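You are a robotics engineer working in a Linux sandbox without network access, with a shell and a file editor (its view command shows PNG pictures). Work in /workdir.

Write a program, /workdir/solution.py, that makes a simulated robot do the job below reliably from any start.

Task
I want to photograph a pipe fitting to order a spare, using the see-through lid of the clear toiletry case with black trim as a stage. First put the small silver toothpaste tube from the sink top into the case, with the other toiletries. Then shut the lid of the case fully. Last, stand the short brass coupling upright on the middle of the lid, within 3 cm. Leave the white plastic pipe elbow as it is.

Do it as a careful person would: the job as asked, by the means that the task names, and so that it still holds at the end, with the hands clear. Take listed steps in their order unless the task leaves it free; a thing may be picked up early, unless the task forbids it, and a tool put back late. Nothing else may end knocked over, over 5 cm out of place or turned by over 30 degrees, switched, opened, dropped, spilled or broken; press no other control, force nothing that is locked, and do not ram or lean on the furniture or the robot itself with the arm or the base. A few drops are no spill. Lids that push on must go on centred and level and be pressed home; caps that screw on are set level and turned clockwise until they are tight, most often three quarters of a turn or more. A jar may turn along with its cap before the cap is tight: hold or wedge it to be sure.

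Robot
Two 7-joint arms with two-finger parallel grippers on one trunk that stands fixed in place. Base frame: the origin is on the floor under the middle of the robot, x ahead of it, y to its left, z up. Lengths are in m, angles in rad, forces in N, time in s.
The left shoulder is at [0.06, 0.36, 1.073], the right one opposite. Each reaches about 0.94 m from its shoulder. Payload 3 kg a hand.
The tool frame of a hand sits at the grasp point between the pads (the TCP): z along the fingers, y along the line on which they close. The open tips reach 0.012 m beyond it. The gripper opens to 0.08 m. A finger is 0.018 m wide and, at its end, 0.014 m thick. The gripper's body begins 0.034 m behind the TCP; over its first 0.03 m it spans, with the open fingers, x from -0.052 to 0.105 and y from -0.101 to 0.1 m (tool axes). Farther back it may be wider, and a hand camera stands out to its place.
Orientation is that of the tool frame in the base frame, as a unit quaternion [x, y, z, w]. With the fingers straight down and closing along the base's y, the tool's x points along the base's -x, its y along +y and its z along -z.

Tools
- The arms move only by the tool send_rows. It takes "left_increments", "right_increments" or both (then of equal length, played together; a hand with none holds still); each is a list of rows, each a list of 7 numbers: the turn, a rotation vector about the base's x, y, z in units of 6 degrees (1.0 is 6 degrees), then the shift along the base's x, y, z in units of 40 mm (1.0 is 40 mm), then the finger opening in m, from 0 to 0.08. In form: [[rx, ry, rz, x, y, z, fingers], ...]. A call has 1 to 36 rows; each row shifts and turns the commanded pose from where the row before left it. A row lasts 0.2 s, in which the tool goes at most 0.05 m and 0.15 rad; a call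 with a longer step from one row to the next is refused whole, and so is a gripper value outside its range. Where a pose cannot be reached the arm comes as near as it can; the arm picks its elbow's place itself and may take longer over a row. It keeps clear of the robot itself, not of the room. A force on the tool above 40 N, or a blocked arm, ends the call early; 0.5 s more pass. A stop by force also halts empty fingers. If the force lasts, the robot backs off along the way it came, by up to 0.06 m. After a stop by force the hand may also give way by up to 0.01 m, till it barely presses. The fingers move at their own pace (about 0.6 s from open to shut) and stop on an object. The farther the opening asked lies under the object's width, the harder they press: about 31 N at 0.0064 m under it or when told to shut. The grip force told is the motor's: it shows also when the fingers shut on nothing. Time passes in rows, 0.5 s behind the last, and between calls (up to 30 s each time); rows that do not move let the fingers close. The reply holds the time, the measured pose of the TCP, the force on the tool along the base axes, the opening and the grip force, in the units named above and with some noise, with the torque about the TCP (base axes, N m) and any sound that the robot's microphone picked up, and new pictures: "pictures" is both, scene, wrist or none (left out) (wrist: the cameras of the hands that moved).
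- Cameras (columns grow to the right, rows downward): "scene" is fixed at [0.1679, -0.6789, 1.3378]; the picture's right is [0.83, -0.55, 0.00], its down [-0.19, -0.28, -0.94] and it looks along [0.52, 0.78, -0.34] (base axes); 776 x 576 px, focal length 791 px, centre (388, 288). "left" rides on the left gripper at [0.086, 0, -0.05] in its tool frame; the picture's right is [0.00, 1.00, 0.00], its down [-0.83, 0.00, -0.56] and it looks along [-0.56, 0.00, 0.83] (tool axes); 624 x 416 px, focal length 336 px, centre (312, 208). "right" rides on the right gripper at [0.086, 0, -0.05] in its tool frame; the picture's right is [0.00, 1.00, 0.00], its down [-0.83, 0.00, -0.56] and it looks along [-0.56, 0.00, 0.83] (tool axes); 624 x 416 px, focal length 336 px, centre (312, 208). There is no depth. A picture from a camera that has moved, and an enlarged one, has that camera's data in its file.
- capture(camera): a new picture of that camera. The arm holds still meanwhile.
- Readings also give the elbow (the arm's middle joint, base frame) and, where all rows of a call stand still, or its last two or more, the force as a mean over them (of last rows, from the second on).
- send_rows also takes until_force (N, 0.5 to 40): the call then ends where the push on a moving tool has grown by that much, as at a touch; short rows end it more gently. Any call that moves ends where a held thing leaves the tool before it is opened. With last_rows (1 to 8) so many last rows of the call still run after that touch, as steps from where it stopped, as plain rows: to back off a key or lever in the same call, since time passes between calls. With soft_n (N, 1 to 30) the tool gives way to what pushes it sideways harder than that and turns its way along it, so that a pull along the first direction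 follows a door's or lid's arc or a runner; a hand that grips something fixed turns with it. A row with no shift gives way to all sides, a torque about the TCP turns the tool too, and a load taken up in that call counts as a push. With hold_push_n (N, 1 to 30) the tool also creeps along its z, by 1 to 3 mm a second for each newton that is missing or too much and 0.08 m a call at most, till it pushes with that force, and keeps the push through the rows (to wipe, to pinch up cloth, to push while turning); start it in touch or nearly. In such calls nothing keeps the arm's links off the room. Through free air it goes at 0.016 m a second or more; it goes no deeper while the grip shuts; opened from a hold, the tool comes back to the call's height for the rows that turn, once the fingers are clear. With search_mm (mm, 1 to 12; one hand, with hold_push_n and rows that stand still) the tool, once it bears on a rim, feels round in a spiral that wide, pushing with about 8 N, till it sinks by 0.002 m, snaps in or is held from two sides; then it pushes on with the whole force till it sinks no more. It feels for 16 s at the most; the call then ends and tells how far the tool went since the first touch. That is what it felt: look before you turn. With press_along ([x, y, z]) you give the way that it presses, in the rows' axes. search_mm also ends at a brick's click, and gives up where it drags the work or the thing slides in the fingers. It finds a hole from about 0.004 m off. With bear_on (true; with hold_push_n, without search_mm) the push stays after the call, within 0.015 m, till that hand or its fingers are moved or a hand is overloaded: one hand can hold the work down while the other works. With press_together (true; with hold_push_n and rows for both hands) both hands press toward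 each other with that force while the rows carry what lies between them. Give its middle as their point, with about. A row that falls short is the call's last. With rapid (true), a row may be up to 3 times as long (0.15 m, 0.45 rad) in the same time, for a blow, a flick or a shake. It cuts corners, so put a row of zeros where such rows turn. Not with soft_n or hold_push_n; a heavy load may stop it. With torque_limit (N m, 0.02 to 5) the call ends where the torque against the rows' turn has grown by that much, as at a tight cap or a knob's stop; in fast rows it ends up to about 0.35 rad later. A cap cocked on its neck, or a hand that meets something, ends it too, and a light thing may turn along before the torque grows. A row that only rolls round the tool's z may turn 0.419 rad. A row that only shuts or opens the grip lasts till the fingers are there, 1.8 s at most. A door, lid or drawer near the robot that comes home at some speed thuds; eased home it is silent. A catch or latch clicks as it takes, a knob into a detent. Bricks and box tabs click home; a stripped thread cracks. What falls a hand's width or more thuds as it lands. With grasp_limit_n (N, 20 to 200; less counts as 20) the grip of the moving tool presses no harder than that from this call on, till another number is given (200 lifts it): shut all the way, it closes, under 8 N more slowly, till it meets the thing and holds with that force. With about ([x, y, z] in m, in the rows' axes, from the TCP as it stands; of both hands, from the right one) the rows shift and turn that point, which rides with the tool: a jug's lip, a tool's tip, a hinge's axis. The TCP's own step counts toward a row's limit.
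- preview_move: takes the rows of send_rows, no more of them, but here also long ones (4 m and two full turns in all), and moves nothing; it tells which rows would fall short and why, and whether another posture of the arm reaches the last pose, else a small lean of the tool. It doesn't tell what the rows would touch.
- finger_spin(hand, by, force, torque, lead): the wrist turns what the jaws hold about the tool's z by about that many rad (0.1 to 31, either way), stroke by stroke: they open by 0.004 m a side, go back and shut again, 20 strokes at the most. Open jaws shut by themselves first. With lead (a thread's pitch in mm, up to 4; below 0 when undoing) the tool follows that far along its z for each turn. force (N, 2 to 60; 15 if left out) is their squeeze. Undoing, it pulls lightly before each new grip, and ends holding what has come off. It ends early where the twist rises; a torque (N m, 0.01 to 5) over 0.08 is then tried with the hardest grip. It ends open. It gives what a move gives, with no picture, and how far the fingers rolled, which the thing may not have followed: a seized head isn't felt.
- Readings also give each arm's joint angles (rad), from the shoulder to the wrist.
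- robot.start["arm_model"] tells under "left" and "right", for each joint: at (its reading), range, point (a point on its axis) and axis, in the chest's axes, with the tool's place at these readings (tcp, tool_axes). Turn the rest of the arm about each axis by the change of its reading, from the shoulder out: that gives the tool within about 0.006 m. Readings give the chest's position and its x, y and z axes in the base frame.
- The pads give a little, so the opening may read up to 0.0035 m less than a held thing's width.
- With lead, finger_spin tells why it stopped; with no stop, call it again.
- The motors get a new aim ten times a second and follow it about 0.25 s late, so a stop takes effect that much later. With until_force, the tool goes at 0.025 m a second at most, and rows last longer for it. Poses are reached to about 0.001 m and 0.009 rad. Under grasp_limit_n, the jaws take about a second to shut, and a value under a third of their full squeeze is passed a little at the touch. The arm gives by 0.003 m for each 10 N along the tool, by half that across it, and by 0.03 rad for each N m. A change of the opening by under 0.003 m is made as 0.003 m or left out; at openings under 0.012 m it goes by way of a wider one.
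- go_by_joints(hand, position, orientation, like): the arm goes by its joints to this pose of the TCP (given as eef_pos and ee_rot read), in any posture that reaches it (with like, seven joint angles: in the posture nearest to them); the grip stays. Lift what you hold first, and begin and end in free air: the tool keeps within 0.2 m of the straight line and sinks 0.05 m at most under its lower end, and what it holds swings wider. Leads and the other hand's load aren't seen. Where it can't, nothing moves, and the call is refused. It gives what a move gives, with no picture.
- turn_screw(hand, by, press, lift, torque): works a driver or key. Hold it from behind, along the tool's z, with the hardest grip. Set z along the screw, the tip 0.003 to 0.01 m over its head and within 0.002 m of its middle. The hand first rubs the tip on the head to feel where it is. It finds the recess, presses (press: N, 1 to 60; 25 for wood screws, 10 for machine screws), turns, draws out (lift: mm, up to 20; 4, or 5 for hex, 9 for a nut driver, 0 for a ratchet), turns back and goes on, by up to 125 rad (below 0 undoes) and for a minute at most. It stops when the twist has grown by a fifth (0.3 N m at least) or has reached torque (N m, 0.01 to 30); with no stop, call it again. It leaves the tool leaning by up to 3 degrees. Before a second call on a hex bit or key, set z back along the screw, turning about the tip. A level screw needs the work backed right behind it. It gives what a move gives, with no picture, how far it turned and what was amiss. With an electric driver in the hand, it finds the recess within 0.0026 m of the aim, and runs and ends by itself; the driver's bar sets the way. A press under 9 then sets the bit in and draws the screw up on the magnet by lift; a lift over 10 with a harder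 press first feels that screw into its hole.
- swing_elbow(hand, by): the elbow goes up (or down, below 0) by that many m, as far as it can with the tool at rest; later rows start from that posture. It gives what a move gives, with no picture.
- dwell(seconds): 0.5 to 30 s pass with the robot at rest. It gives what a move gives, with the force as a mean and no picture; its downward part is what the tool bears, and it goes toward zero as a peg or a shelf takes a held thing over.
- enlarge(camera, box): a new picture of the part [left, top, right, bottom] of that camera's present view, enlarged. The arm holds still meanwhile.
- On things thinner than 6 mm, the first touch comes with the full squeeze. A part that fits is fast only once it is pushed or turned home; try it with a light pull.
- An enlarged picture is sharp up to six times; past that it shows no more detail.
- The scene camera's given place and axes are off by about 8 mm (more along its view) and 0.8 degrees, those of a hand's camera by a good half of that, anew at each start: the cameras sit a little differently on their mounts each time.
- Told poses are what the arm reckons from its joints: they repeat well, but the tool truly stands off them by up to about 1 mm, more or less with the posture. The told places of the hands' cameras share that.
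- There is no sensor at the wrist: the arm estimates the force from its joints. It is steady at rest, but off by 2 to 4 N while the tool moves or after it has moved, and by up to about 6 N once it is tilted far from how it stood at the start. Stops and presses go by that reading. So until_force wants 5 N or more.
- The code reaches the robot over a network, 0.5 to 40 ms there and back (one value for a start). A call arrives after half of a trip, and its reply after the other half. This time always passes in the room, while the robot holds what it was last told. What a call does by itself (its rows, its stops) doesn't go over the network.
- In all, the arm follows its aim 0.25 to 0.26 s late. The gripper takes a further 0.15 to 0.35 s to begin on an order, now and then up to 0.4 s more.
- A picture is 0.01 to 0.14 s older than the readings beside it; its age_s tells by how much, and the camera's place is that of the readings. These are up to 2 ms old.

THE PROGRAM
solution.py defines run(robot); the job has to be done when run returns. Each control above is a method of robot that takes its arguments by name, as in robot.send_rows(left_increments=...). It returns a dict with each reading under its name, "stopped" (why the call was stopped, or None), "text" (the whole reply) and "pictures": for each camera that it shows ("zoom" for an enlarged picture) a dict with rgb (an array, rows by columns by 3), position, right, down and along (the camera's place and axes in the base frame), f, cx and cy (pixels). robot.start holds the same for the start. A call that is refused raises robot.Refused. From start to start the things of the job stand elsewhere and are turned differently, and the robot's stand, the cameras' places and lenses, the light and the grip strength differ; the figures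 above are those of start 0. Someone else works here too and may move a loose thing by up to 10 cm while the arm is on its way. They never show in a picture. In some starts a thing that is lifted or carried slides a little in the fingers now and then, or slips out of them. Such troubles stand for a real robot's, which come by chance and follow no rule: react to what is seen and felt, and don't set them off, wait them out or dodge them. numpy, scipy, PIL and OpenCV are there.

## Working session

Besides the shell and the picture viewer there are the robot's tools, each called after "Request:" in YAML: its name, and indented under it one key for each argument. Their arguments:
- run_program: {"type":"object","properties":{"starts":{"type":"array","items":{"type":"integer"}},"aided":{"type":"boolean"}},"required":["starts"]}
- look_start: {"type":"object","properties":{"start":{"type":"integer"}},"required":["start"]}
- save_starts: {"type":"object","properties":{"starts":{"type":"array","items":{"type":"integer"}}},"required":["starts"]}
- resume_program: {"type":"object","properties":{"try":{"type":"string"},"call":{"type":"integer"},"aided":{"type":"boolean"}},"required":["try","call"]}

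Start 0 reads:
clock: 0.0
left_eef_pos: [0.5742, 0.1798, 1.2074]
left_ee_rot: [-0.001, 1.0, 0.001, 0.0]
left_contact_force: [0.0, 0.0, 0.0]
left_ft_torque: [0.0, 0.0, 0.0]
left_opening: 0.08
left_gripper_force: 0.1
left_joint angles: [0.25, -0.056, 0.086, 1.784, 0.003, 1.414, 0.335]
left_elbow: [0.121, 0.3371, 1.3931]
right_eef_pos: [0.5846, -0.3146, 1.267]
right_ee_rot: [0.0, 1.0, 0.0, 0.0]
right_contact_force: [0.0, 0.0, 0.0]
right_ft_torque: [0.0, 0.0, 0.0]
right_opening: 0.08
right_gripper_force: 0.1
right_joint angles: [0.068, -0.089, 0.017, 1.67, 0.002, 1.56, 0.086]
right_elbow: [0.113, -0.355, 1.3951]
chest position: [-0.0, 0.0001, 1.073]
chest axes: [[1.0, -0.0002, 0.0], [0.0002, 1.0, 0.0], [0.0, 0.0, 1.0]]
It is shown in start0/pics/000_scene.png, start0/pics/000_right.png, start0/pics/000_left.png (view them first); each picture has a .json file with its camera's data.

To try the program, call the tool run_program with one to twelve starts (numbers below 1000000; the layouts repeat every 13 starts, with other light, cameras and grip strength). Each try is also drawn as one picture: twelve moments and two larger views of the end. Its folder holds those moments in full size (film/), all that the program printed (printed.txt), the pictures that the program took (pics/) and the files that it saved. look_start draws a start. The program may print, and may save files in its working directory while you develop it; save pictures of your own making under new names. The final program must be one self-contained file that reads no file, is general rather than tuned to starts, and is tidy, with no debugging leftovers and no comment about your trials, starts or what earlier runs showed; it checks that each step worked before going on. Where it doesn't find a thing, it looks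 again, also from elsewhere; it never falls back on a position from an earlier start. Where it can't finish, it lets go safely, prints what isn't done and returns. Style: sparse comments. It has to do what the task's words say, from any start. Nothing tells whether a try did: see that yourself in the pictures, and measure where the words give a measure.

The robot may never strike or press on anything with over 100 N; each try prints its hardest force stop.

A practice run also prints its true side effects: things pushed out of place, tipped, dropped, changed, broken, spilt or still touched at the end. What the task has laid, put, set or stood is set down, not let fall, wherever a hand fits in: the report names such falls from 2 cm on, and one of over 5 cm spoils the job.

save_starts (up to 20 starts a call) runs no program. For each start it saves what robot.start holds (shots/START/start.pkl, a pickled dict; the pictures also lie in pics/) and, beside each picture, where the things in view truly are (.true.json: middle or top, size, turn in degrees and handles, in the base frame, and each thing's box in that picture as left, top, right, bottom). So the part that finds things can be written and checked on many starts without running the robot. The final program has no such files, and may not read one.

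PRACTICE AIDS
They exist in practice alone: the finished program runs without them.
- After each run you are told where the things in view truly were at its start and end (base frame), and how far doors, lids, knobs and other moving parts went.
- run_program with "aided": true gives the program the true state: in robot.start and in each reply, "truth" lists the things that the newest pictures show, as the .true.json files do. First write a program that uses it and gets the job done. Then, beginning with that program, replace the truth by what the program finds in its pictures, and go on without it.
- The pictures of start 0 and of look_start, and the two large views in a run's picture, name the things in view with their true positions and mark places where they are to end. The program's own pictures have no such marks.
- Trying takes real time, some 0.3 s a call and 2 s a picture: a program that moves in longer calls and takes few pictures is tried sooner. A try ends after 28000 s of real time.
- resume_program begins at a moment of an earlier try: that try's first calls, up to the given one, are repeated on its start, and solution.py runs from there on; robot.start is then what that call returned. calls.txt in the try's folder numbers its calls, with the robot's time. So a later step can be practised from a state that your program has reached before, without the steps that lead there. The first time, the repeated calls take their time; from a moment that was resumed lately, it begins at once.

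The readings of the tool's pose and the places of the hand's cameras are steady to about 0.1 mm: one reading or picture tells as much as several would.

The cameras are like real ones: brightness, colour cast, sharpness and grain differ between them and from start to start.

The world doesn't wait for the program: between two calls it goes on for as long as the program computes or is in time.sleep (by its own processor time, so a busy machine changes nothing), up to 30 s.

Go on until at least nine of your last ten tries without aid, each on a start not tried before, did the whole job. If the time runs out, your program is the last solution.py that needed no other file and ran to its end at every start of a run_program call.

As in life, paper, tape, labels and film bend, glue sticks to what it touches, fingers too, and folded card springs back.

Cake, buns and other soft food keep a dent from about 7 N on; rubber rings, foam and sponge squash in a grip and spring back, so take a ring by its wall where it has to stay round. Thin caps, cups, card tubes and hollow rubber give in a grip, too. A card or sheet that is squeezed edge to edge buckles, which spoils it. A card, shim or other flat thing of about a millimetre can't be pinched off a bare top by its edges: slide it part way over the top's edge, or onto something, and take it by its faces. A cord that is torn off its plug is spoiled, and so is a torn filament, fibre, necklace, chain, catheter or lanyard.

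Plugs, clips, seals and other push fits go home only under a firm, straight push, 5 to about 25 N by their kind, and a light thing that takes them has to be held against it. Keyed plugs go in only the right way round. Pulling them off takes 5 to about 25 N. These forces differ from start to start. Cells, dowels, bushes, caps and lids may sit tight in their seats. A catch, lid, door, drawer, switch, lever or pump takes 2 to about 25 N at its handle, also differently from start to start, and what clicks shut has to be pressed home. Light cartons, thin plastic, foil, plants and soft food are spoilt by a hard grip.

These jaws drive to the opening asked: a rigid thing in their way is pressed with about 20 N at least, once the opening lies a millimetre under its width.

```bash
cd /workdir; ls -laR . | head -50; cat start0/pics/*.json; nproc; free -g; python3 -c "import sys,numpy,scipy,cv2,PIL;print(sys.version,numpy.__version__,scipy.__version__,cv2.__version__,PIL.__version__)"; pip list 2>/dev/null
```

```text
.:
total 16
drwxr-xr-x  4 agent agent 4096 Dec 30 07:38 .
drwxr-xr-x 22 root  root  4096 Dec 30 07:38 ..
drwxr-xr-x  2 agent agent 4096 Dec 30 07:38 pics
drwxr-xr-x  3 agent agent 4096 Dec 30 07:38 start0

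./pics:
total 8
drwxr-xr-x 2 agent agent 4096 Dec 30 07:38 .
drwxr-xr-x 4 agent agent 4096 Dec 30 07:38 ..

./start0:
total 12
drwxr-xr-x 3 agent agent 4096 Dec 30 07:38 .
drwxr-xr-x 4 agent agent 4096 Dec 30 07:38 ..
drwxr-xr-x 2 agent agent 4096 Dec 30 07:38 pics

./start0/pics:
total 1528
drwxr-xr-x 2 agent agent   4096 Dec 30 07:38 .
drwxr-xr-x 3 agent agent   4096 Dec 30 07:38 ..
-rw-r--r-- 1 agent agent    194 Jan  1  1970 000_left.json
-rw-r--r-- 1 agent agent 387454 Jan  1  1970 000_left.png
-rw-r--r-- 1 agent agent    197 Jan  1  1970 000_right.json
-rw-r--r-- 1 agent agent 417116 Jan  1  1970 000_right.png
-rw-r--r-- 1 agent agent    198 Jan  1  1970 000_scene.json
-rw-r--r-- 1 agent agent 735516 Jan  1  1970 000_scene.png
{"position": [0.4881, 0.18, 1.2576], "right": [-0.0007, 1.0, 0.0016], "down": [0.8259, -0.0003, 0.5637], "along": [0.5637, 0.0017, -0.8259], "f": 335.5, "cx": 312.0, "cy": 208.0, "age_s": 0.044}{"position": [0.4991, -0.3141, 1.318], "right": [-0.0001, 1.0, -0.0003], "down": [0.8263, 0.0003, 0.5632], "along": [0.5632, -0.0001, -0.8263], "f": 335.5, "cx": 312.0, "cy": 208.0, "age_s": 0.042}{"position": [0.1679, -0.6789, 1.3378], "right": [0.8328, -0.5536, 0.0], "down": [-0.1881, -0.283, -0.9405], "along": [0.5206, 0.7833, -0.3398], "f": 791.3, "cx": 388.0, "cy": 288.0, "age_s": 0.066}2
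               total        used        free      shared  buff/cache   available
Mem:               3           0           3           0           0           3
Swap:              0           0           0
3.13.15 (main, Aug  5 2026, 12:25:43) [GCC 15.3.0] 2.3.5 1.16.1 4.12.0 12.3.0
```

View /workdir/start0/pics/000_scene.png

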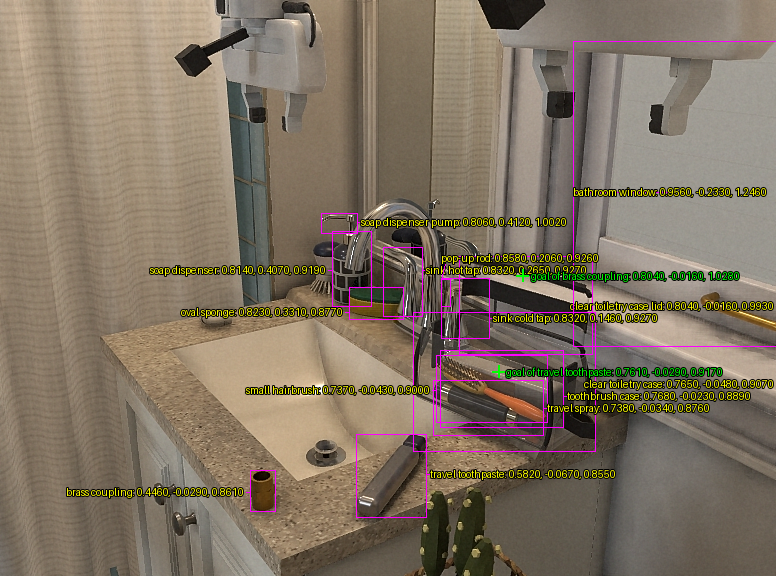

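View /workdir/start0/pics/000_right.png

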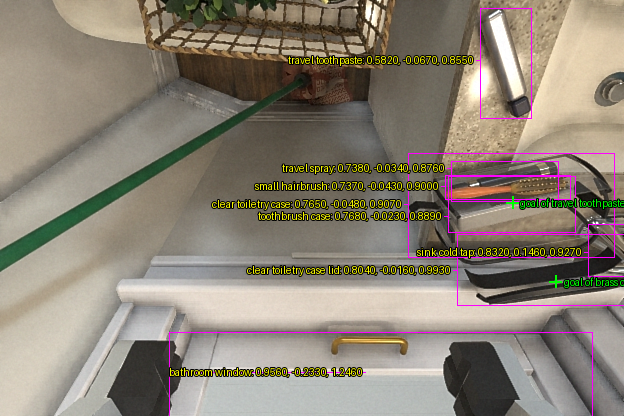

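View /workdir/start0/pics/000_left.png

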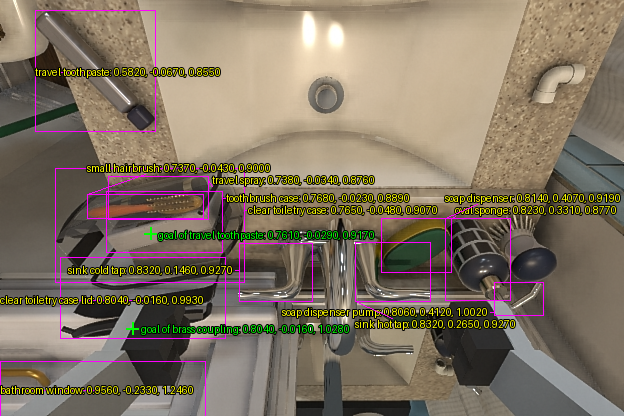

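Request:
save_starts:
  starts: [0,1,2,3,4,5,6,7,8,9,10,11,12]

```text
shots/0: start.pkl, pics/000_scene.true.json, pics/000_right.true.json, pics/000_left.true.json
shots/1: start.pkl, pics/000_scene.true.json, pics/000_right.true.json, pics/000_left.true.json
shots/2: start.pkl, pics/000_scene.true.json, pics/000_right.true.json, pics/000_left.true.json
shots/3: start.pkl, pics/000_scene.true.json, pics/000_right.true.json, pics/000_left.true.json
shots/4: start.pkl, pics/000_scene.true.json, pics/000_right.true.json, pics/000_left.true.json
shots/5: start.pkl, pics/000_scene.true.json, pics/000_right.true.json, pics/000_left.true.json
shots/6: start.pkl, pics/000_scene.true.json, pics/000_right.true.json, pics/000_left.true.json
shots/7: start.pkl, pics/000_scene.true.json, pics/000_right.true.json, pics/000_left.true.json
shots/8: start.pkl, pics/000_scene.true.json, pics/000_right.true.json, pics/000_left.true.json
shots/9: start.pkl, pics/000_scene.true.json, pics/000_right.true.json, pics/000_left.true.json
shots/10: start.pkl, pics/000_scene.true.json, pics/000_right.true.json, pics/000_left.true.json
shots/11: start.pkl, pics/000_scene.true.json, pics/000_right.true.json, pics/000_left.true.json
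shots/12: start.pkl, pics/000_scene.true.json, pics/000_right.true.json, pics/000_left.true.json
```

```bash
cd /workdir; ls -R shots/0; cat shots/0/pics/000_scene.true.json; echo; python3 -c "
import pickle
d=pickle.load(open('shots/0/start.pkl','rb'))
for k,v in d.items():
    if k=='pictures':
        for c,p in v.items(): print(c,{a:(b.shape if a=='rgb' else b) for a,b in p.items()})
    else: print(k,repr(v))
"
```

```text
shots/0:
pics
start.pkl

shots/0/pics:
000_left.json
000_left.png
000_left.true.json
000_right.json
000_right.png
000_right.true.json
000_scene.json
000_scene.png
000_scene.true.json
{"time_s": 0.0, "things": [{"name": "travel toothpaste", "centre": [0.582, -0.067, 0.855], "size": [0.145, 0.026, 0.022], "yaw": 33.0, "tilt": 0, "foot_top_z": [0.844, 0.866], "box": [356, 434, 426, 517]}, {"name": "clear toiletry case", "centre": [0.765, -0.048, 0.907], "size": [0.246, 0.09, 0.095], "yaw": -77.0, "tilt": 0, "foot_top_z": [0.86, 0.955], "box": [413, 312, 595, 451]}, {"name": "clear toiletry case lid", "centre": [0.804, -0.016, 0.993], "handles": [[0.789, -0.022, 1.039]], "moves": "turns", "axis": [-0.22, 0.97, 0.0], "pivot": [0.794, -0.021, 0.957], "now": 92.3, "shut_open": [0.0, 95.0], "box": [459, 256, 592, 354]}, {"name": "brass coupling", "centre": [0.446, -0.029, 0.861], "size": [0.023, 0.022, 0.034], "yaw": -170.0, "tilt": 0, "foot_top_z": [0.844, 0.878], "box": [250, 470, 275, 511]}, {"name": "bathroom window", "centre": [0.956, -0.233, 1.246], "handles": [[0.913, -0.233, 1.023]], "moves": "slides", "axis": [0.0, 0.0, 1.0], "now": 0.0, "shut_open": [0.0, 0.46], "box": [573, 41, 776, 346]}, {"name": "sink cold tap", "centre": [0.832, 0.146, 0.927], "handles": [[0.832, 0.106, 0.963]], "moves": "turns", "axis": [0.0, 0.0, -1.0], "pivot": [0.832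, 0.154, 0.86], "now": 0.0, "shut_open": [0.0, 80.0], "box": [441, 278, 489, 338]}, {"name": "soap dispenser pump", "centre": [0.806, 0.412, 1.002], "handles": [[0.814, 0.407, 1.01]], "moves": "slides", "axis": [0.0, 0.0, -1.0], "now": -0.0, "shut_open": [0.0, 0.014], "box": [321, 213, 357, 233]}, {"name": "sink hot tap", "centre": [0.832, 0.265, 0.927], "handles": [[0.832, 0.306, 0.963]], "moves": "turns", "axis": [0.0, 0.0, 1.0], "pivot": [0.832, 0.258, 0.86], "now": 0.0, "shut_open": [0.0, 80.0], "box": [383, 247, 422, 316]}, {"name": "pop-up rod", "centre": [0.858, 0.206, 0.926], "handles": [[0.858, 0.206, 0.94]], "moves": "slides", "axis": [0.0, 0.0, 1.0], "now": -0.0, "shut_open": [0.0, 0.03], "box": [441, 279, 450, 306]}, {"name": "small hairbrush", "centre": [0.737, -0.043, 0.9], "size": [0.16, 0.023, 0.029], "yaw": -78.0, "tilt": 38, "foot_top_z": [0.871, 0.929], "box": [436, 355, 547, 422]}, {"name": "toothbrush case", "centre": [0.768, -0.023, 0.889], "size": [0.16, 0.032, 0.05], "yaw": -72.0, "tilt": 0, "foot_top_z": [0.864, 0.914], "box": [440, 350, 563, 427]}, {"name": "travel spray", "centre": [0.738, -0.034, 0.876], "size": [0.142, 0.026, 0.026], "yaw": -73.0, "tilt": 45, "foot_top_z": [0.858, 0.895], "box": [433, 380, 543, 435]}, {"name": "oval sponge", "centre": [0.823, 0.331, 0.877], "corners": [[0.864, 0.303, 0.883], [0.803, 0.377, 0.866], [0.782, 0.36, 0.866], [0.843, 0.285, 0.883]], "top_z": 0.894, "box": [349, 287, 403, 319]}, {"name": "soap dispenser", "centre": [0.814, 0.407, 0.919], "size": [0.063, 0.063, 0.119], "yaw": -125.0, "tilt": 0, "foot_top_z": [0.86, 0.979], "box": [332, 231, 371, 306]}]}
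stopped None
text 'clock: 0.0\nleft_eef_pos: [0.5742, 0.1798, 1.2074]\nleft_ee_rot: [-0.001, 1.0, 0.001, 0.0]\nleft_contact_force: [0.0, 0.0, 0.0]\nleft_ft_torque: [0.0, 0.0, 0.0]\nleft_opening: 0.08\nleft_gripper_force: 0.1\nleft_joint angles: [0.25, -0.056, 0.086, 1.784, 0.003, 1.414, 0.335]\nleft_elbow: [0.121, 0.3371, 1.3931]\nright_eef_pos: [0.5846, -0.3146, 1.267]\nright_ee_rot: [0.0, 1.0, 0.0, 0.0]\nright_contact_force: [0.0, 0.0, 0.0]\nright_ft_torque: [0.0, 0.0, 0.0]\nright_opening: 0.08\nright_gripper_force: 0.1\nright_joint angles: [0.068, -0.089, 0.017, 1.67, 0.002, 1.56, 0.086]\nright_elbow: [0.113, -0.355, 1.3951]\nchest position: [-0.0, 0.0001, 1.073]\nchest axes: [[1.0, -0.0002, 0.0], [0.0002, 1.0, 0.0], [0.0, 0.0, 1.0]]'
clock 0.0
left_eef_pos [0.5742, 0.1798, 1.2074]
left_ee_rot [-0.001, 1.0, 0.001, 0.0]
left_contact_force [0.0, 0.0, 0.0]
left_ft_torque [0.0, 0.0, 0.0]
left_opening 0.08
left_gripper_force 0.1
left_joint angles [0.25, -0.056, 0.086, 1.784, 0.003, 1.414, 0.335]
left_elbow [0.121, 0.3371, 1.3931]
right_eef_pos [0.5846, -0.3146, 1.267]
right_ee_rot [0.0, 1.0, 0.0, 0.0]
right_contact_force [0.0, 0.0, 0.0]
right_ft_torque [0.0, 0.0, 0.0]
right_opening 0.08
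right_gripper_force 0.1
right_joint angles [0.068, -0.089, 0.017, 1.67, 0.002, 1.56, 0.086]
right_elbow [0.113, -0.355, 1.3951]
chest position [-0.0, 0.0001, 1.073]
chest axes [[1.0, -0.0002, 0.0], [0.0002, 1.0, 0.0], [0.0, 0.0, 1.0]]
scene {'position': array([ 0.1679, -0.6789,  1.3378]), 'right': array([ 0.8328, -0.5536,  0.    ]), 'down': array([-0.1881, -0.283 , -0.9405]), 'along': array([ 0.5206,  0.7833, -0.3398]), 'f': 791.3, 'cx': 388.0, 'cy': 288.0, 'age_s': 0.066, 'rgb': (576, 776, 3)}
right {'position': array([ 0.4991, -0.3141,  1.318 ]), 'right': array([-1.e-04,  1.e+00, -3.e-04]), 'down': array([8.263e-01, 3.000e-04, 5.632e-01]), 'along': array([ 5.632e-01, -1.000e-04, -8.263e-01]), 'f': 335.5, 'cx': 312.0, 'cy': 208.0, 'age_s': 0.042, 'rgb': (416, 624, 3)}
left {'position': array([0.4881, 0.18  , 1.2576]), 'right': array([-7.0e-04,  1.0e+00,  1.6e-03]), 'down': array([ 8.259e-01, -3.000e-04,  5.637e-01]), 'along': array([ 0.5637,  0.0017, -0.8259]), 'f': 335.5, 'cx': 312.0, 'cy': 208.0, 'age_s': 0.044, 'rgb': (416, 624, 3)}
arm_model {'left': {'at': [0.24923, -0.0562, 0.08552, 1.78408, 0.00279, 1.41319, 0.33563], 'range': [[-2.86234, 2.86234], [-1.72788, 1.72788], [-2.86234, 2.86234], [0.10472, 3.03687], [-2.86234, 2.86234], [-0.57596, 3.12414], [-3.64774, 2.07694]], 'point': [[0.06, 0.36, 0.0], [0.06, 0.36, 0.0], [0.0428, 0.3644, 0.3155], [0.1206, 0.3373, 0.3201], [0.491, 0.2084, 0.3414], [0.491, 0.2084, 0.3414], [0.5742, 0.1797, 0.2344]], 'axis': [[0.0, 0.0, -1.0], [0.2467, 0.9691, 0.0], [0.0544, -0.0138, -0.9984], [0.3285, 0.9445, 0.0048], [-0.9331, 0.3237, 0.1568], [0.3281, 0.9447, 0.002], [-0.0009, -0.0018, 1.0]], 'slides': [False, False, False, False, False, False, False], 'tcp': [0.5743, 0.1799, 0.1344], 'tool_axes': [[-1.0, -0.0013, -0.0009], [-0.0013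, 1.0, 0.0018], [0.0009, 0.0018, -1.0]]}, 'right': {'at': [0.06842, -0.08988, 0.0171, 1.67063, 0.00157, 1.56067, 0.08535], 'range': [[-2.86234, 2.86234], [-1.72788, 1.72788], [-2.86234, 2.86234], [0.10472, 3.03687], [-2.86234, 2.86234], [-0.57596, 3.12414], [-3.64774, 2.07694]], 'point': [[0.06, -0.36, 0.0], [0.06, -0.36, 0.0], [0.0317, -0.3619, 0.3147], [0.1136, -0.3549, 0.3221], [0.497, -0.322, 0.4008], [0.497, -0.322, 0.4008], [0.5847, -0.3145, 0.2938]], 'axis': [[0.0, 0.0, 1.0], [-0.0683, 0.9977, 0.0], [-0.0896, -0.0061, 0.996], [-0.0852, 0.9964, -0.0015], [0.9963, 0.0852, -0.0099], [-0.0852, 0.9964, 0.0001], [0.0003, 0.0001, -1.0]], 'slides': [False, False, False, False, False, False, False], 'tcp': [0.5847, -0.3145, 0.1938], 'tool_axes': [[-1.0, 0.0, -0.0003], [0.0, 1.0, 0.0001], [0.0003, 0.0001, -1.0]]}}
```

```bash
cd /workdir; cat > tl.py <<'E'
import json,pickle,numpy as np
def truth(s):
    T={}
    for c in ['scene','left','right']:
        for t in json.load(open(f'shots/{s}/pics/000_{c}.true.json'))['things']:
            T.setdefault(t['name'],t)
    return T
def start(s): return pickle.load(open(f'shots/{s}/start.pkl','rb'))
E
python3 -c "
from tl import *
for s in range(13):
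    T=truth(s); d=start(s)
    print('==',s,d['left_eef_pos'],d['right_eef_pos'],d['chest position'],d['pictures']['scene']['position'],d['pictures']['scene']['along'],d['pictures']['scene']['f'],d['pictures']['left']['f'],d['pictures']['right']['f'])
    for n,t in T.items():
        if any(k in n for k in ['tooth','case','brass','elbow','cold','hair','spray']) or n not in truth(0):
            print('  ',n,{k:v for k,v in t.items() if k not in('name','box','moves')})
"
python3 -c "
from PIL import Image
for cam,w,h in [('scene',776,576)]:
  for part in range(4):
    W=Image.new('RGB',(w*2,h*2))
    for i in range(4):
        s=part*4+i
        if s<13: W.paste(Image.open(f'shots/{s}/pics/000_{cam}.png'),(i%2*w,i//2*h))
    W.save(f'/tmp/m_{cam}{part}.png')
"
```

```text
== 0 [0.5742, 0.1798, 1.2074] [0.5846, -0.3146, 1.267] [-0.0, 0.0001, 1.073] [ 0.1679 -0.6789  1.3378] [ 0.5206  0.7833 -0.3398] 791.3 335.5 335.5
   travel toothpaste {'centre': [0.582, -0.067, 0.855], 'size': [0.145, 0.026, 0.022], 'yaw': 33.0, 'tilt': 0, 'foot_top_z': [0.844, 0.866]}
   clear toiletry case {'centre': [0.765, -0.048, 0.907], 'size': [0.246, 0.09, 0.095], 'yaw': -77.0, 'tilt': 0, 'foot_top_z': [0.86, 0.955]}
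   clear toiletry case lid {'centre': [0.804, -0.016, 0.993], 'handles': [[0.789, -0.022, 1.039]], 'axis': [-0.22, 0.97, 0.0], 'pivot': [0.794, -0.021, 0.957], 'now': 92.3, 'shut_open': [0.0, 95.0]}
   brass coupling {'centre': [0.446, -0.029, 0.861], 'size': [0.023, 0.022, 0.034], 'yaw': -170.0, 'tilt': 0, 'foot_top_z': [0.844, 0.878]}
   sink cold tap {'centre': [0.832, 0.146, 0.927], 'handles': [[0.832, 0.106, 0.963]], 'axis': [0.0, 0.0, -1.0], 'pivot': [0.832, 0.154, 0.86], 'now': 0.0, 'shut_open': [0.0, 80.0]}
   small hairbrush {'centre': [0.737, -0.043, 0.9], 'size': [0.16, 0.023, 0.029], 'yaw': -78.0, 'tilt': 38, 'foot_top_z': [0.871, 0.929]}
   toothbrush case {'centre': [0.768, -0.023, 0.889], 'size': [0.16, 0.032, 0.05], 'yaw': -72.0, 'tilt': 0, 'foot_top_z': [0.864, 0.914]}
   travel spray {'centre': [0.738, -0.034, 0.876], 'size': [0.142, 0.026, 0.026], 'yaw': -73.0, 'tilt': 45, 'foot_top_z': [0.858, 0.895]}
== 1 [0.547, 0.202, 1.2435] [0.5613, -0.2384, 1.2685] [0.0, 0.0, 1.073] [-0.015  -0.5599  1.2041] [ 0.7435  0.6515 -0.151 ] 791.3 335.5 335.5
   travel toothpaste {'centre': [0.528, -0.056, 0.855], 'size': [0.145, 0.026, 0.022], 'yaw': 179.0, 'tilt': 0, 'foot_top_z': [0.844, 0.866]}
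   clear toiletry case {'centre': [0.715, 0.002, 0.907], 'size': [0.246, 0.09, 0.095], 'yaw': -77.0, 'tilt': 0, 'foot_top_z': [0.86, 0.955]}
   clear toiletry case lid {'centre': [0.754, 0.034, 0.993], 'handles': [[0.739, 0.028, 1.039]], 'axis': [-0.22, 0.97, 0.0], 'pivot': [0.744, 0.029, 0.957], 'now': 92.3, 'shut_open': [0.0, 95.0]}
   brass coupling {'centre': [0.624, -0.009, 0.861], 'size': [0.023, 0.022, 0.034], 'yaw': 157.0, 'tilt': 0, 'foot_top_z': [0.844, 0.878]}
   sink cold tap {'centre': [0.782, 0.196, 0.927], 'handles': [[0.782, 0.156, 0.963]], 'axis': [0.0, 0.0, -1.0], 'pivot': [0.782, 0.204, 0.86], 'now': 0.0, 'shut_open': [0.0, 80.0]}
   small hairbrush {'centre': [0.687, 0.007, 0.9], 'size': [0.16, 0.023, 0.029], 'yaw': -78.0, 'tilt': 38, 'foot_top_z': [0.871, 0.929]}
   toothbrush case {'centre': [0.718, 0.027, 0.889], 'size': [0.16, 0.032, 0.05], 'yaw': -72.0, 'tilt': 0, 'foot_top_z': [0.864, 0.914]}
   travel spray {'centre': [0.688, 0.016, 0.876], 'size': [0.142, 0.026, 0.026], 'yaw': -73.0, 'tilt': 45, 'foot_top_z': [0.858, 0.895]}
== 2 [0.5543, 0.208, 1.2933] [0.4556, -0.1674, 1.2916] [0.0, 0.0001, 1.073] [0.0721 0.5891 1.296 ] [ 0.5692 -0.7696 -0.2892] 697.2 335.5 335.5
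   travel toothpaste {'centre': [0.549, -0.033, 0.855], 'size': [0.145, 0.026, 0.022], 'yaw': 159.0, 'tilt': 0, 'foot_top_z': [0.844, 0.866]}
   clear toiletry case {'centre': [0.665, 0.002, 0.907], 'size': [0.246, 0.09, 0.095], 'yaw': -77.0, 'tilt': 0, 'foot_top_z': [0.86, 0.955]}
   clear toiletry case lid {'centre': [0.704, 0.034, 0.993], 'handles': [[0.689, 0.028, 1.039]], 'axis': [-0.22, 0.97, 0.0], 'pivot': [0.694, 0.029, 0.957], 'now': 92.3, 'shut_open': [0.0, 95.0]}
   brass coupling {'centre': [0.351, 0.017, 0.861], 'size': [0.023, 0.022, 0.034], 'yaw': -38.0, 'tilt': 0, 'foot_top_z': [0.844, 0.878]}
   sink cold tap {'centre': [0.732, 0.197, 0.927], 'handles': [[0.732, 0.156, 0.963]], 'axis': [0.0, 0.0, -1.0], 'pivot': [0.732, 0.204, 0.86], 'now': 0.0, 'shut_open': [0.0, 80.0]}
   small hairbrush {'centre': [0.637, 0.007, 0.9], 'size': [0.16, 0.023, 0.029], 'yaw': -78.0, 'tilt': 38, 'foot_top_z': [0.871, 0.929]}
== 3 [0.6158, 0.3089, 1.2246] [0.55, -0.2198, 1.249] [0.0001, 0.0001, 1.0731] [0.0928 0.6453 1.2472] [ 0.6027 -0.7716 -0.2036] 791.3 335.5 335.5
   travel toothpaste {'centre': [0.553, 0.001, 0.855], 'size': [0.145, 0.026, 0.022], 'yaw': 152.0, 'tilt': 0, 'foot_top_z': [0.844, 0.866]}
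   clear toiletry case {'centre': [0.715, 0.002, 0.907], 'size': [0.246, 0.09, 0.095], 'yaw': -77.0, 'tilt': 0, 'foot_top_z': [0.86, 0.955]}
   clear toiletry case lid {'centre': [0.754, 0.034, 0.993], 'handles': [[0.739, 0.028, 1.039]], 'axis': [-0.22, 0.97, 0.0], 'pivot': [0.744, 0.029, 0.957], 'now': 92.3, 'shut_open': [0.0, 95.0]}
   brass coupling {'centre': [0.441, -0.032, 0.861], 'size': [0.023, 0.022, 0.034], 'yaw': -137.0, 'tilt': 0, 'foot_top_z': [0.844, 0.878]}
   sink cold tap {'centre': [0.782, 0.196, 0.927], 'handles': [[0.782, 0.156, 0.963]], 'axis': [0.0, 0.0, -1.0], 'pivot': [0.782, 0.204, 0.86], 'now': 0.0, 'shut_open': [0.0, 80.0]}
   palm brush {'centre': [0.762, 0.529, 0.902], 'size': [0.07, 0.07, 0.085], 'yaw': -90.0, 'tilt': 0, 'foot_top_z': [0.86, 0.945]}
   air freshener can button {'centre': [0.403, -0.507, 0.968], 'handles': [[0.403, -0.507, 0.973]], 'axis': [0.0, 0.0, -1.0], 'now': -0.0, 'shut_open': [0.0, 0.004]}
   plastic pipe elbow {'centre': [0.542, 0.514, 0.855], 'size': [0.041, 0.041, 0.022], 'yaw': -90.0, 'tilt': 0, 'foot_top_z': [0.844, 0.866]}
   small hairbrush {'centre': [0.687, 0.007, 0.9], 'size': [0.16, 0.023, 0.029], 'yaw': -78.0, 'tilt': 38, 'foot_top_z': [0.871, 0.929]}
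   artificial boxwood {'centre': [0.411, -0.326, 0.824], 'size': [0.085, 0.085, 0.147], 'yaw': -95.0, 'tilt': 2, 'foot_top_z': [0.749, 0.899]}
== 4 [0.6204, 0.2803, 1.2265] [0.4934, -0.2048, 1.2599] [0.0001, 0.0, 1.0728] [ 0.1812 -0.5733  1.2909] [ 0.5407  0.7727 -0.3326] 730.4 335.5 335.5
   travel toothpaste {'centre': [0.596, -0.009, 0.855], 'size': [0.145, 0.026, 0.022], 'yaw': -156.0, 'tilt': 0, 'foot_top_z': [0.844, 0.866]}
   clear toiletry case {'centre': [0.716, 0.002, 0.907], 'size': [0.246, 0.09, 0.095], 'yaw': -78.0, 'tilt': 0, 'foot_top_z': [0.86, 0.955]}
   clear toiletry case lid {'centre': [0.756, 0.033, 0.993], 'handles': [[0.74, 0.028, 1.039]], 'axis': [-0.21, 0.98, 0.0], 'pivot': [0.745, 0.029, 0.957], 'now': 92.3, 'shut_open': [0.0, 95.0]}
   brass coupling {'centre': [0.425, -0.038, 0.861], 'size': [0.023, 0.022, 0.034], 'yaw': -24.0, 'tilt': 0, 'foot_top_z': [0.844, 0.878]}
   sink cold tap {'centre': [0.782, 0.197, 0.927], 'handles': [[0.782, 0.156, 0.963]], 'axis': [0.0, 0.0, -1.0], 'pivot': [0.782, 0.204, 0.86], 'now': 0.0, 'shut_open': [0.0, 80.0]}
   small hairbrush {'centre': [0.688, 0.008, 0.899], 'size': [0.16, 0.023, 0.029], 'yaw': -79.0, 'tilt': 47, 'foot_top_z': [0.87, 0.928]}
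   palm brush {'centre': [0.762, 0.529, 0.902], 'size': [0.07, 0.07, 0.085], 'yaw': -90.0, 'tilt': 0, 'foot_top_z': [0.86, 0.945]}
   toothbrush case {'centre': [0.721, 0.026, 0.889], 'size': [0.16, 0.032, 0.05], 'yaw': -73.0, 'tilt': 0, 'foot_top_z': [0.864, 0.914]}
   travel spray {'centre': [0.69, 0.017, 0.876], 'size': [0.142, 0.026, 0.026], 'yaw': -72.0, 'tilt': 45, 'foot_top_z': [0.858, 0.895]}
   plastic pipe elbow {'centre': [0.541, 0.515, 0.855], 'size': [0.041, 0.041, 0.022], 'yaw': -90.0, 'tilt': 0, 'foot_top_z': [0.844, 0.866]}
== 5 [0.4993, 0.2054, 1.2791] [0.447, -0.1895, 1.2806] [0.0001, 0.0001, 1.0731] [0.2992 0.6586 1.3719] [ 0.3685 -0.8544 -0.3662] 726.8 335.5 335.5
   travel toothpaste {'centre': [0.601, 0.016, 0.855], 'size': [0.145, 0.026, 0.022], 'yaw': -172.0, 'tilt': 0, 'foot_top_z': [0.844, 0.866]}
   clear toiletry case {'centre': [0.765, 0.002, 0.907], 'size': [0.246, 0.09, 0.095], 'yaw': -77.0, 'tilt': 0, 'foot_top_z': [0.86, 0.955]}
   clear toiletry case lid {'centre': [0.804, 0.034, 0.993], 'handles': [[0.789, 0.028, 1.039]], 'axis': [-0.22, 0.97, 0.0], 'pivot': [0.794, 0.029, 0.957], 'now': 92.3, 'shut_open': [0.0, 95.0]}
   brass coupling {'centre': [0.454, 0.038, 0.861], 'size': [0.023, 0.022, 0.034], 'yaw': -11.0, 'tilt': 0, 'foot_top_z': [0.844, 0.878]}
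   air freshener can button {'centre': [0.453, -0.507, 0.968], 'handles': [[0.453, -0.507, 0.973]], 'axis': [0.0, 0.0, -1.0], 'now': -0.0, 'shut_open': [0.0, 0.004]}
== 6 [0.4983, 0.1886, 1.237] [0.558, -0.2948, 1.2995] [0.0001, 0.0002, 1.0732] [-0.0295 -0.6289  1.2842] [ 0.7061  0.6657 -0.2416] 791.3 335.5 335.5
   travel toothpaste {'centre': [0.467, -0.007, 0.855], 'size': [0.145, 0.026, 0.022], 'yaw': -131.0, 'tilt': 0, 'foot_top_z': [0.844, 0.866]}
   clear toiletry case {'centre': [0.715, 0.002, 0.907], 'size': [0.246, 0.09, 0.095], 'yaw': -77.0, 'tilt': 0, 'foot_top_z': [0.86, 0.955]}
   clear toiletry case lid {'centre': [0.754, 0.034, 0.993], 'handles': [[0.739, 0.028, 1.039]], 'axis': [-0.22, 0.97, 0.0], 'pivot': [0.744, 0.029, 0.957], 'now': 92.3, 'shut_open': [0.0, 95.0]}
   brass coupling {'centre': [0.557, -0.056, 0.861], 'size': [0.023, 0.022, 0.034], 'yaw': 140.0, 'tilt': 0, 'foot_top_z': [0.844, 0.878]}
   small hairbrush {'centre': [0.687, 0.007, 0.9], 'size': [0.16, 0.023, 0.029], 'yaw': -78.0, 'tilt': 38, 'foot_top_z': [0.871, 0.929]}
   sink cold tap {'centre': [0.782, 0.196, 0.927], 'handles': [[0.782, 0.156, 0.963]], 'axis': [0.0, 0.0, -1.0], 'pivot': [0.782, 0.204, 0.86], 'now': 0.0, 'shut_open': [0.0, 80.0]}
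   toothbrush case {'centre': [0.718, 0.027, 0.889], 'size': [0.16, 0.032, 0.05], 'yaw': -72.0, 'tilt': 0, 'foot_top_z': [0.864, 0.914]}
   travel spray {'centre': [0.688, 0.016, 0.876], 'size': [0.142, 0.026, 0.026], 'yaw': -73.0, 'tilt': 45, 'foot_top_z': [0.858, 0.895]}
== 7 [0.528, 0.2621, 1.2193] [0.5398, -0.2195, 1.2462] [0.0, -0.0001, 1.073] [ 0.7279 -0.1497  1.8053] [-0.2261  0.1988 -0.9536] 762.1 335.5 335.5
   travel toothpaste {'centre': [0.486, 0.0, 0.855], 'size': [0.145, 0.026, 0.022], 'yaw': -39.0, 'tilt': 0, 'foot_top_z': [0.844, 0.866]}
   clear toiletry case {'centre': [0.665, 0.002, 0.907], 'size': [0.246, 0.09, 0.095], 'yaw': -77.0, 'tilt': 0, 'foot_top_z': [0.86, 0.955]}
   clear toiletry case lid {'centre': [0.704, 0.034, 0.993], 'handles': [[0.689, 0.028, 1.039]], 'axis': [-0.22, 0.97, 0.0], 'pivot': [0.694, 0.029, 0.957], 'now': 92.3, 'shut_open': [0.0, 95.0]}
   brass coupling {'centre': [0.362, -0.055, 0.861], 'size': [0.023, 0.022, 0.034], 'yaw': -175.0, 'tilt': 0, 'foot_top_z': [0.844, 0.878]}
   sink cold tap {'centre': [0.732, 0.196, 0.927], 'handles': [[0.732, 0.156, 0.963]], 'axis': [0.0, 0.0, -1.0], 'pivot': [0.732, 0.204, 0.86], 'now': 0.0, 'shut_open': [0.0, 80.0]}
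   small hairbrush {'centre': [0.637, 0.007, 0.9], 'size': [0.16, 0.023, 0.029], 'yaw': -78.0, 'tilt': 38, 'foot_top_z': [0.871, 0.929]}
   toothbrush case {'centre': [0.668, 0.027, 0.889], 'size': [0.16, 0.032, 0.05], 'yaw': -72.0, 'tilt': 0, 'foot_top_z': [0.864, 0.914]}
   travel spray {'centre': [0.638, 0.016, 0.876], 'size': [0.142, 0.026, 0.026], 'yaw': -73.0, 'tilt': 45, 'foot_top_z': [0.858, 0.895]}
   plastic pipe elbow {'centre': [0.492, 0.514, 0.855], 'size': [0.041, 0.041, 0.022], 'yaw': -90.0, 'tilt': 0, 'foot_top_z': [0.844, 0.866]}
== 8 [0.534, 0.2298, 1.2106] [0.4698, -0.1208, 1.2734] [-0.0001, -0.0001, 1.073] [0.098  0.5656 1.3059] [ 0.6305 -0.7048 -0.325 ] 788.7 335.5 335.5
   travel toothpaste {'centre': [0.639, 0.042, 0.855], 'size': [0.145, 0.026, 0.022], 'yaw': -60.0, 'tilt': 0, 'foot_top_z': [0.844, 0.866]}
   clear toiletry case {'centre': [0.765, 0.052, 0.907], 'size': [0.246, 0.09, 0.095], 'yaw': -77.0, 'tilt': 0, 'foot_top_z': [0.86, 0.955]}
   clear toiletry case lid {'centre': [0.804, 0.084, 0.993], 'handles': [[0.789, 0.078, 1.039]], 'axis': [-0.22, 0.97, 0.0], 'pivot': [0.794, 0.079, 0.957], 'now': 92.3, 'shut_open': [0.0, 95.0]}
   brass coupling {'centre': [0.506, 0.076, 0.861], 'size': [0.023, 0.022, 0.034], 'yaw': 158.0, 'tilt': 0, 'foot_top_z': [0.844, 0.878]}
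   small hairbrush {'centre': [0.737, 0.057, 0.9], 'size': [0.16, 0.023, 0.029], 'yaw': -78.0, 'tilt': 38, 'foot_top_z': [0.871, 0.929]}
   sink cold tap {'centre': [0.832, 0.247, 0.927], 'handles': [[0.832, 0.206, 0.963]], 'axis': [0.0, 0.0, -1.0], 'pivot': [0.832, 0.254, 0.86], 'now': 0.0, 'shut_open': [0.0, 80.0]}
   travel spray {'centre': [0.738, 0.066, 0.876], 'size': [0.142, 0.026, 0.026], 'yaw': -73.0, 'tilt': 45, 'foot_top_z': [0.858, 0.895]}
   toothbrush case {'centre': [0.768, 0.077, 0.889], 'size': [0.16, 0.032, 0.05], 'yaw': -72.0, 'tilt': 0, 'foot_top_z': [0.864, 0.914]}
== 9 [0.5749, 0.2365, 1.3] [0.5013, -0.2477, 1.2027] [0.0001, -0.0001, 1.0732] [0.0231 0.6081 1.2547] [ 0.6624 -0.7162 -0.2198] 768.2 335.5 335.5
   travel toothpaste {'centre': [0.471, -0.012, 0.855], 'size': [0.145, 0.026, 0.022], 'yaw': 74.0, 'tilt': 0, 'foot_top_z': [0.844, 0.866]}
   clear toiletry case {'centre': [0.665, 0.002, 0.907], 'size': [0.246, 0.09, 0.095], 'yaw': -77.0, 'tilt': 0, 'foot_top_z': [0.86, 0.955]}
   clear toiletry case lid {'centre': [0.704, 0.034, 0.993], 'handles': [[0.689, 0.028, 1.039]], 'axis': [-0.22, 0.97, 0.0], 'pivot': [0.694, 0.029, 0.957], 'now': 92.3, 'shut_open': [0.0, 95.0]}
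   brass coupling {'centre': [0.386, -0.048, 0.861], 'size': [0.023, 0.022, 0.034], 'yaw': -82.0, 'tilt': 0, 'foot_top_z': [0.844, 0.878]}
   artificial boxwood {'centre': [0.361, -0.326, 0.824], 'size': [0.085, 0.085, 0.147], 'yaw': -95.0, 'tilt': 2, 'foot_top_z': [0.749, 0.899]}
   sink cold tap {'centre': [0.732, 0.196, 0.927], 'handles': [[0.732, 0.156, 0.963]], 'axis': [0.0, 0.0, -1.0], 'pivot': [0.732, 0.204, 0.86], 'now': 0.0, 'shut_open': [0.0, 80.0]}
   artificial cactus {'centre': [0.376, -0.246, 0.872], 'size': [0.093, 0.086, 0.245], 'yaw': -94.0, 'tilt': 2, 'foot_top_z': [0.748, 0.996]}
   artificial ivy {'centre': [0.383, -0.4, 0.821], 'size': [0.066, 0.066, 0.142], 'yaw': -94.0, 'tilt': 2, 'foot_top_z': [0.749, 0.893]}
   small hairbrush {'centre': [0.637, 0.007, 0.9], 'size': [0.16, 0.023, 0.029], 'yaw': -78.0, 'tilt': 38, 'foot_top_z': [0.871, 0.929]}
   seagrass basket {'centre': [0.377, -0.316, 0.807], 'size': [0.288, 0.186, 0.125], 'yaw': -95.0, 'tilt': 2, 'foot_top_z': [0.741, 0.873]}
   travel spray {'centre': [0.638, 0.016, 0.876], 'size': [0.142, 0.026, 0.026], 'yaw': -73.0, 'tilt': 45, 'foot_top_z': [0.858, 0.895]}
   toothbrush case {'centre': [0.668, 0.027, 0.889], 'size': [0.16, 0.032, 0.05], 'yaw': -72.0, 'tilt': 0, 'foot_top_z': [0.864, 0.914]}
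== 10 [0.4548, 0.1691, 1.31] [0.5521, -0.2342, 1.285] [0.0001, 0.0001, 1.0731] [ 0.1626 -0.6393  1.2941] [ 0.5616  0.7708 -0.3007] 693.3 335.5 335.5
   travel toothpaste {'centre': [0.6, -0.054, 0.855], 'size': [0.145, 0.026, 0.022], 'yaw': 14.0, 'tilt': 0, 'foot_top_z': [0.844, 0.866]}
   clear toiletry case {'centre': [0.765, -0.048, 0.907], 'size': [0.246, 0.09, 0.095], 'yaw': -77.0, 'tilt': 0, 'foot_top_z': [0.86, 0.955]}
   clear toiletry case lid {'centre': [0.804, -0.016, 0.993], 'handles': [[0.789, -0.022, 1.039]], 'axis': [-0.22, 0.97, 0.0], 'pivot': [0.794, -0.021, 0.957], 'now': 92.3, 'shut_open': [0.0, 95.0]}
   brass coupling {'centre': [0.447, -0.101, 0.861], 'size': [0.023, 0.022, 0.034], 'yaw': 3.0, 'tilt': 0, 'foot_top_z': [0.844, 0.878]}
== 11 [0.5895, 0.3052, 1.2896] [0.6101, -0.2582, 1.2894] [-0.0001, 0.0002, 1.073] [ 0.1347 -0.6015  1.3666] [ 0.5414  0.7676 -0.3431] 757.6 335.5 335.5
   travel toothpaste {'centre': [0.539, -0.005, 0.855], 'size': [0.145, 0.026, 0.022], 'yaw': -25.0, 'tilt': 0, 'foot_top_z': [0.844, 0.866]}
   clear toiletry case {'centre': [0.715, 0.002, 0.907], 'size': [0.246, 0.09, 0.095], 'yaw': -77.0, 'tilt': 0, 'foot_top_z': [0.86, 0.955]}
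   clear toiletry case lid {'centre': [0.754, 0.034, 0.993], 'handles': [[0.739, 0.028, 1.039]], 'axis': [-0.22, 0.97, 0.0], 'pivot': [0.744, 0.029, 0.957], 'now': 92.3, 'shut_open': [0.0, 95.0]}
   brass coupling {'centre': [0.645, 0.017, 0.861], 'size': [0.023, 0.022, 0.034], 'yaw': -100.0, 'tilt': 0, 'foot_top_z': [0.844, 0.878]}
   sink cold tap {'centre': [0.782, 0.196, 0.927], 'handles': [[0.782, 0.156, 0.963]], 'axis': [0.0, 0.0, -1.0], 'pivot': [0.782, 0.204, 0.86], 'now': 0.0, 'shut_open': [0.0, 80.0]}
== 12 [0.6206, 0.2941, 1.264] [0.5623, -0.2309, 1.2361] [0.0, 0.0, 1.0729] [ 0.1281 -0.5741  1.2115] [ 0.6111  0.7677 -0.1926] 791.3 335.5 335.5
   travel toothpaste {'centre': [0.601, 0.004, 0.855], 'size': [0.145, 0.026, 0.022], 'yaw': 144.0, 'tilt': 0, 'foot_top_z': [0.844, 0.866]}
   clear toiletry case {'centre': [0.715, 0.002, 0.907], 'size': [0.246, 0.09, 0.095], 'yaw': -77.0, 'tilt': 0, 'foot_top_z': [0.86, 0.955]}
   clear toiletry case lid {'centre': [0.754, 0.034, 0.993], 'handles': [[0.739, 0.028, 1.039]], 'axis': [-0.22, 0.97, 0.0], 'pivot': [0.744, 0.029, 0.957], 'now': 92.3, 'shut_open': [0.0, 95.0]}
   brass coupling {'centre': [0.506, 0.031, 0.861], 'size': [0.023, 0.022, 0.034], 'yaw': -165.0, 'tilt': 0, 'foot_top_z': [0.844, 0.878]}
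   sink cold tap {'centre': [0.782, 0.196, 0.927], 'handles': [[0.782, 0.156, 0.963]], 'axis': [0.0, 0.0, -1.0], 'pivot': [0.782, 0.204, 0.86], 'now': 0.0, 'shut_open': [0.0, 80.0]}
   small hairbrush {'centre': [0.687, 0.007, 0.9], 'size': [0.16, 0.023, 0.029], 'yaw': -78.0, 'tilt': 38, 'foot_top_z': [0.871, 0.929]}
   artificial cactus {'centre': [0.426, -0.246, 0.872], 'size': [0.093, 0.086, 0.245], 'yaw': -94.0, 'tilt': 2, 'foot_top_z': [0.748, 0.996]}
```

View /tmp/m_scene0.png

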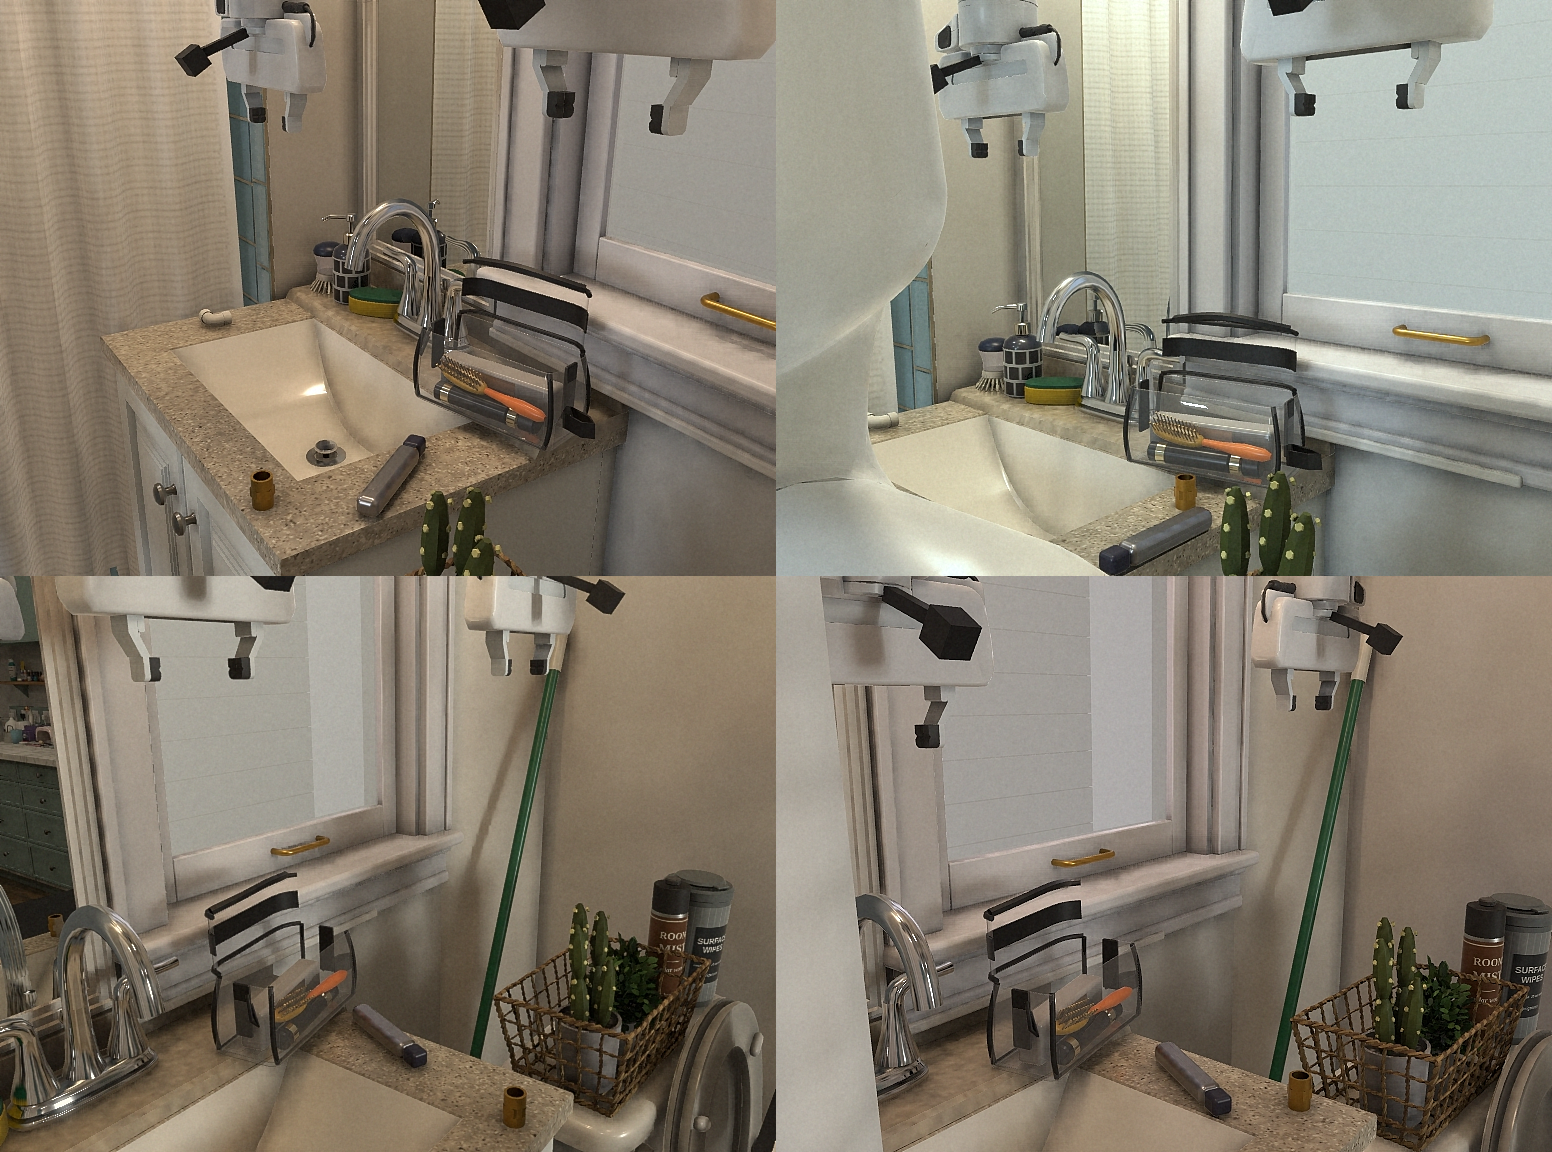

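```bash
cd /workdir; python3 -c "
from PIL import Image
for cam,w,h in [('right',624,416),('left',624,416)]:
    W=Image.new('RGB',(w*3,h*3))
    for i,s in enumerate([1,2,4,5,7,8,9,10,12]):
        W.paste(Image.open(f'shots/{s}/pics/000_{cam}.png'),(i%3*w,i//3*h))
    W.save(f'/tmp/m_{cam}.png')
W=Image.new('RGB',(1600,1500))
W.paste(Image.open('shots/0/pics/000_scene.png').crop((400,240,620,460)).resize((800,750),Image.LANCZOS),(0,0))
W.paste(Image.open('shots/1/pics/000_scene.png').crop((335,290,555,510)).resize((800,750),Image.LANCZOS),(800,0))
W.paste(Image.open('shots/2/pics/000_scene.png').crop((180,280,400,500)).resize((800,750),Image.LANCZOS),(0,750))
W.paste(Image.open('shots/7/pics/000_scene.png').resize((800,594),Image.LANCZOS),(800,750))
W.save('/tmp/z.png')
"
```

```text
(no output)
```

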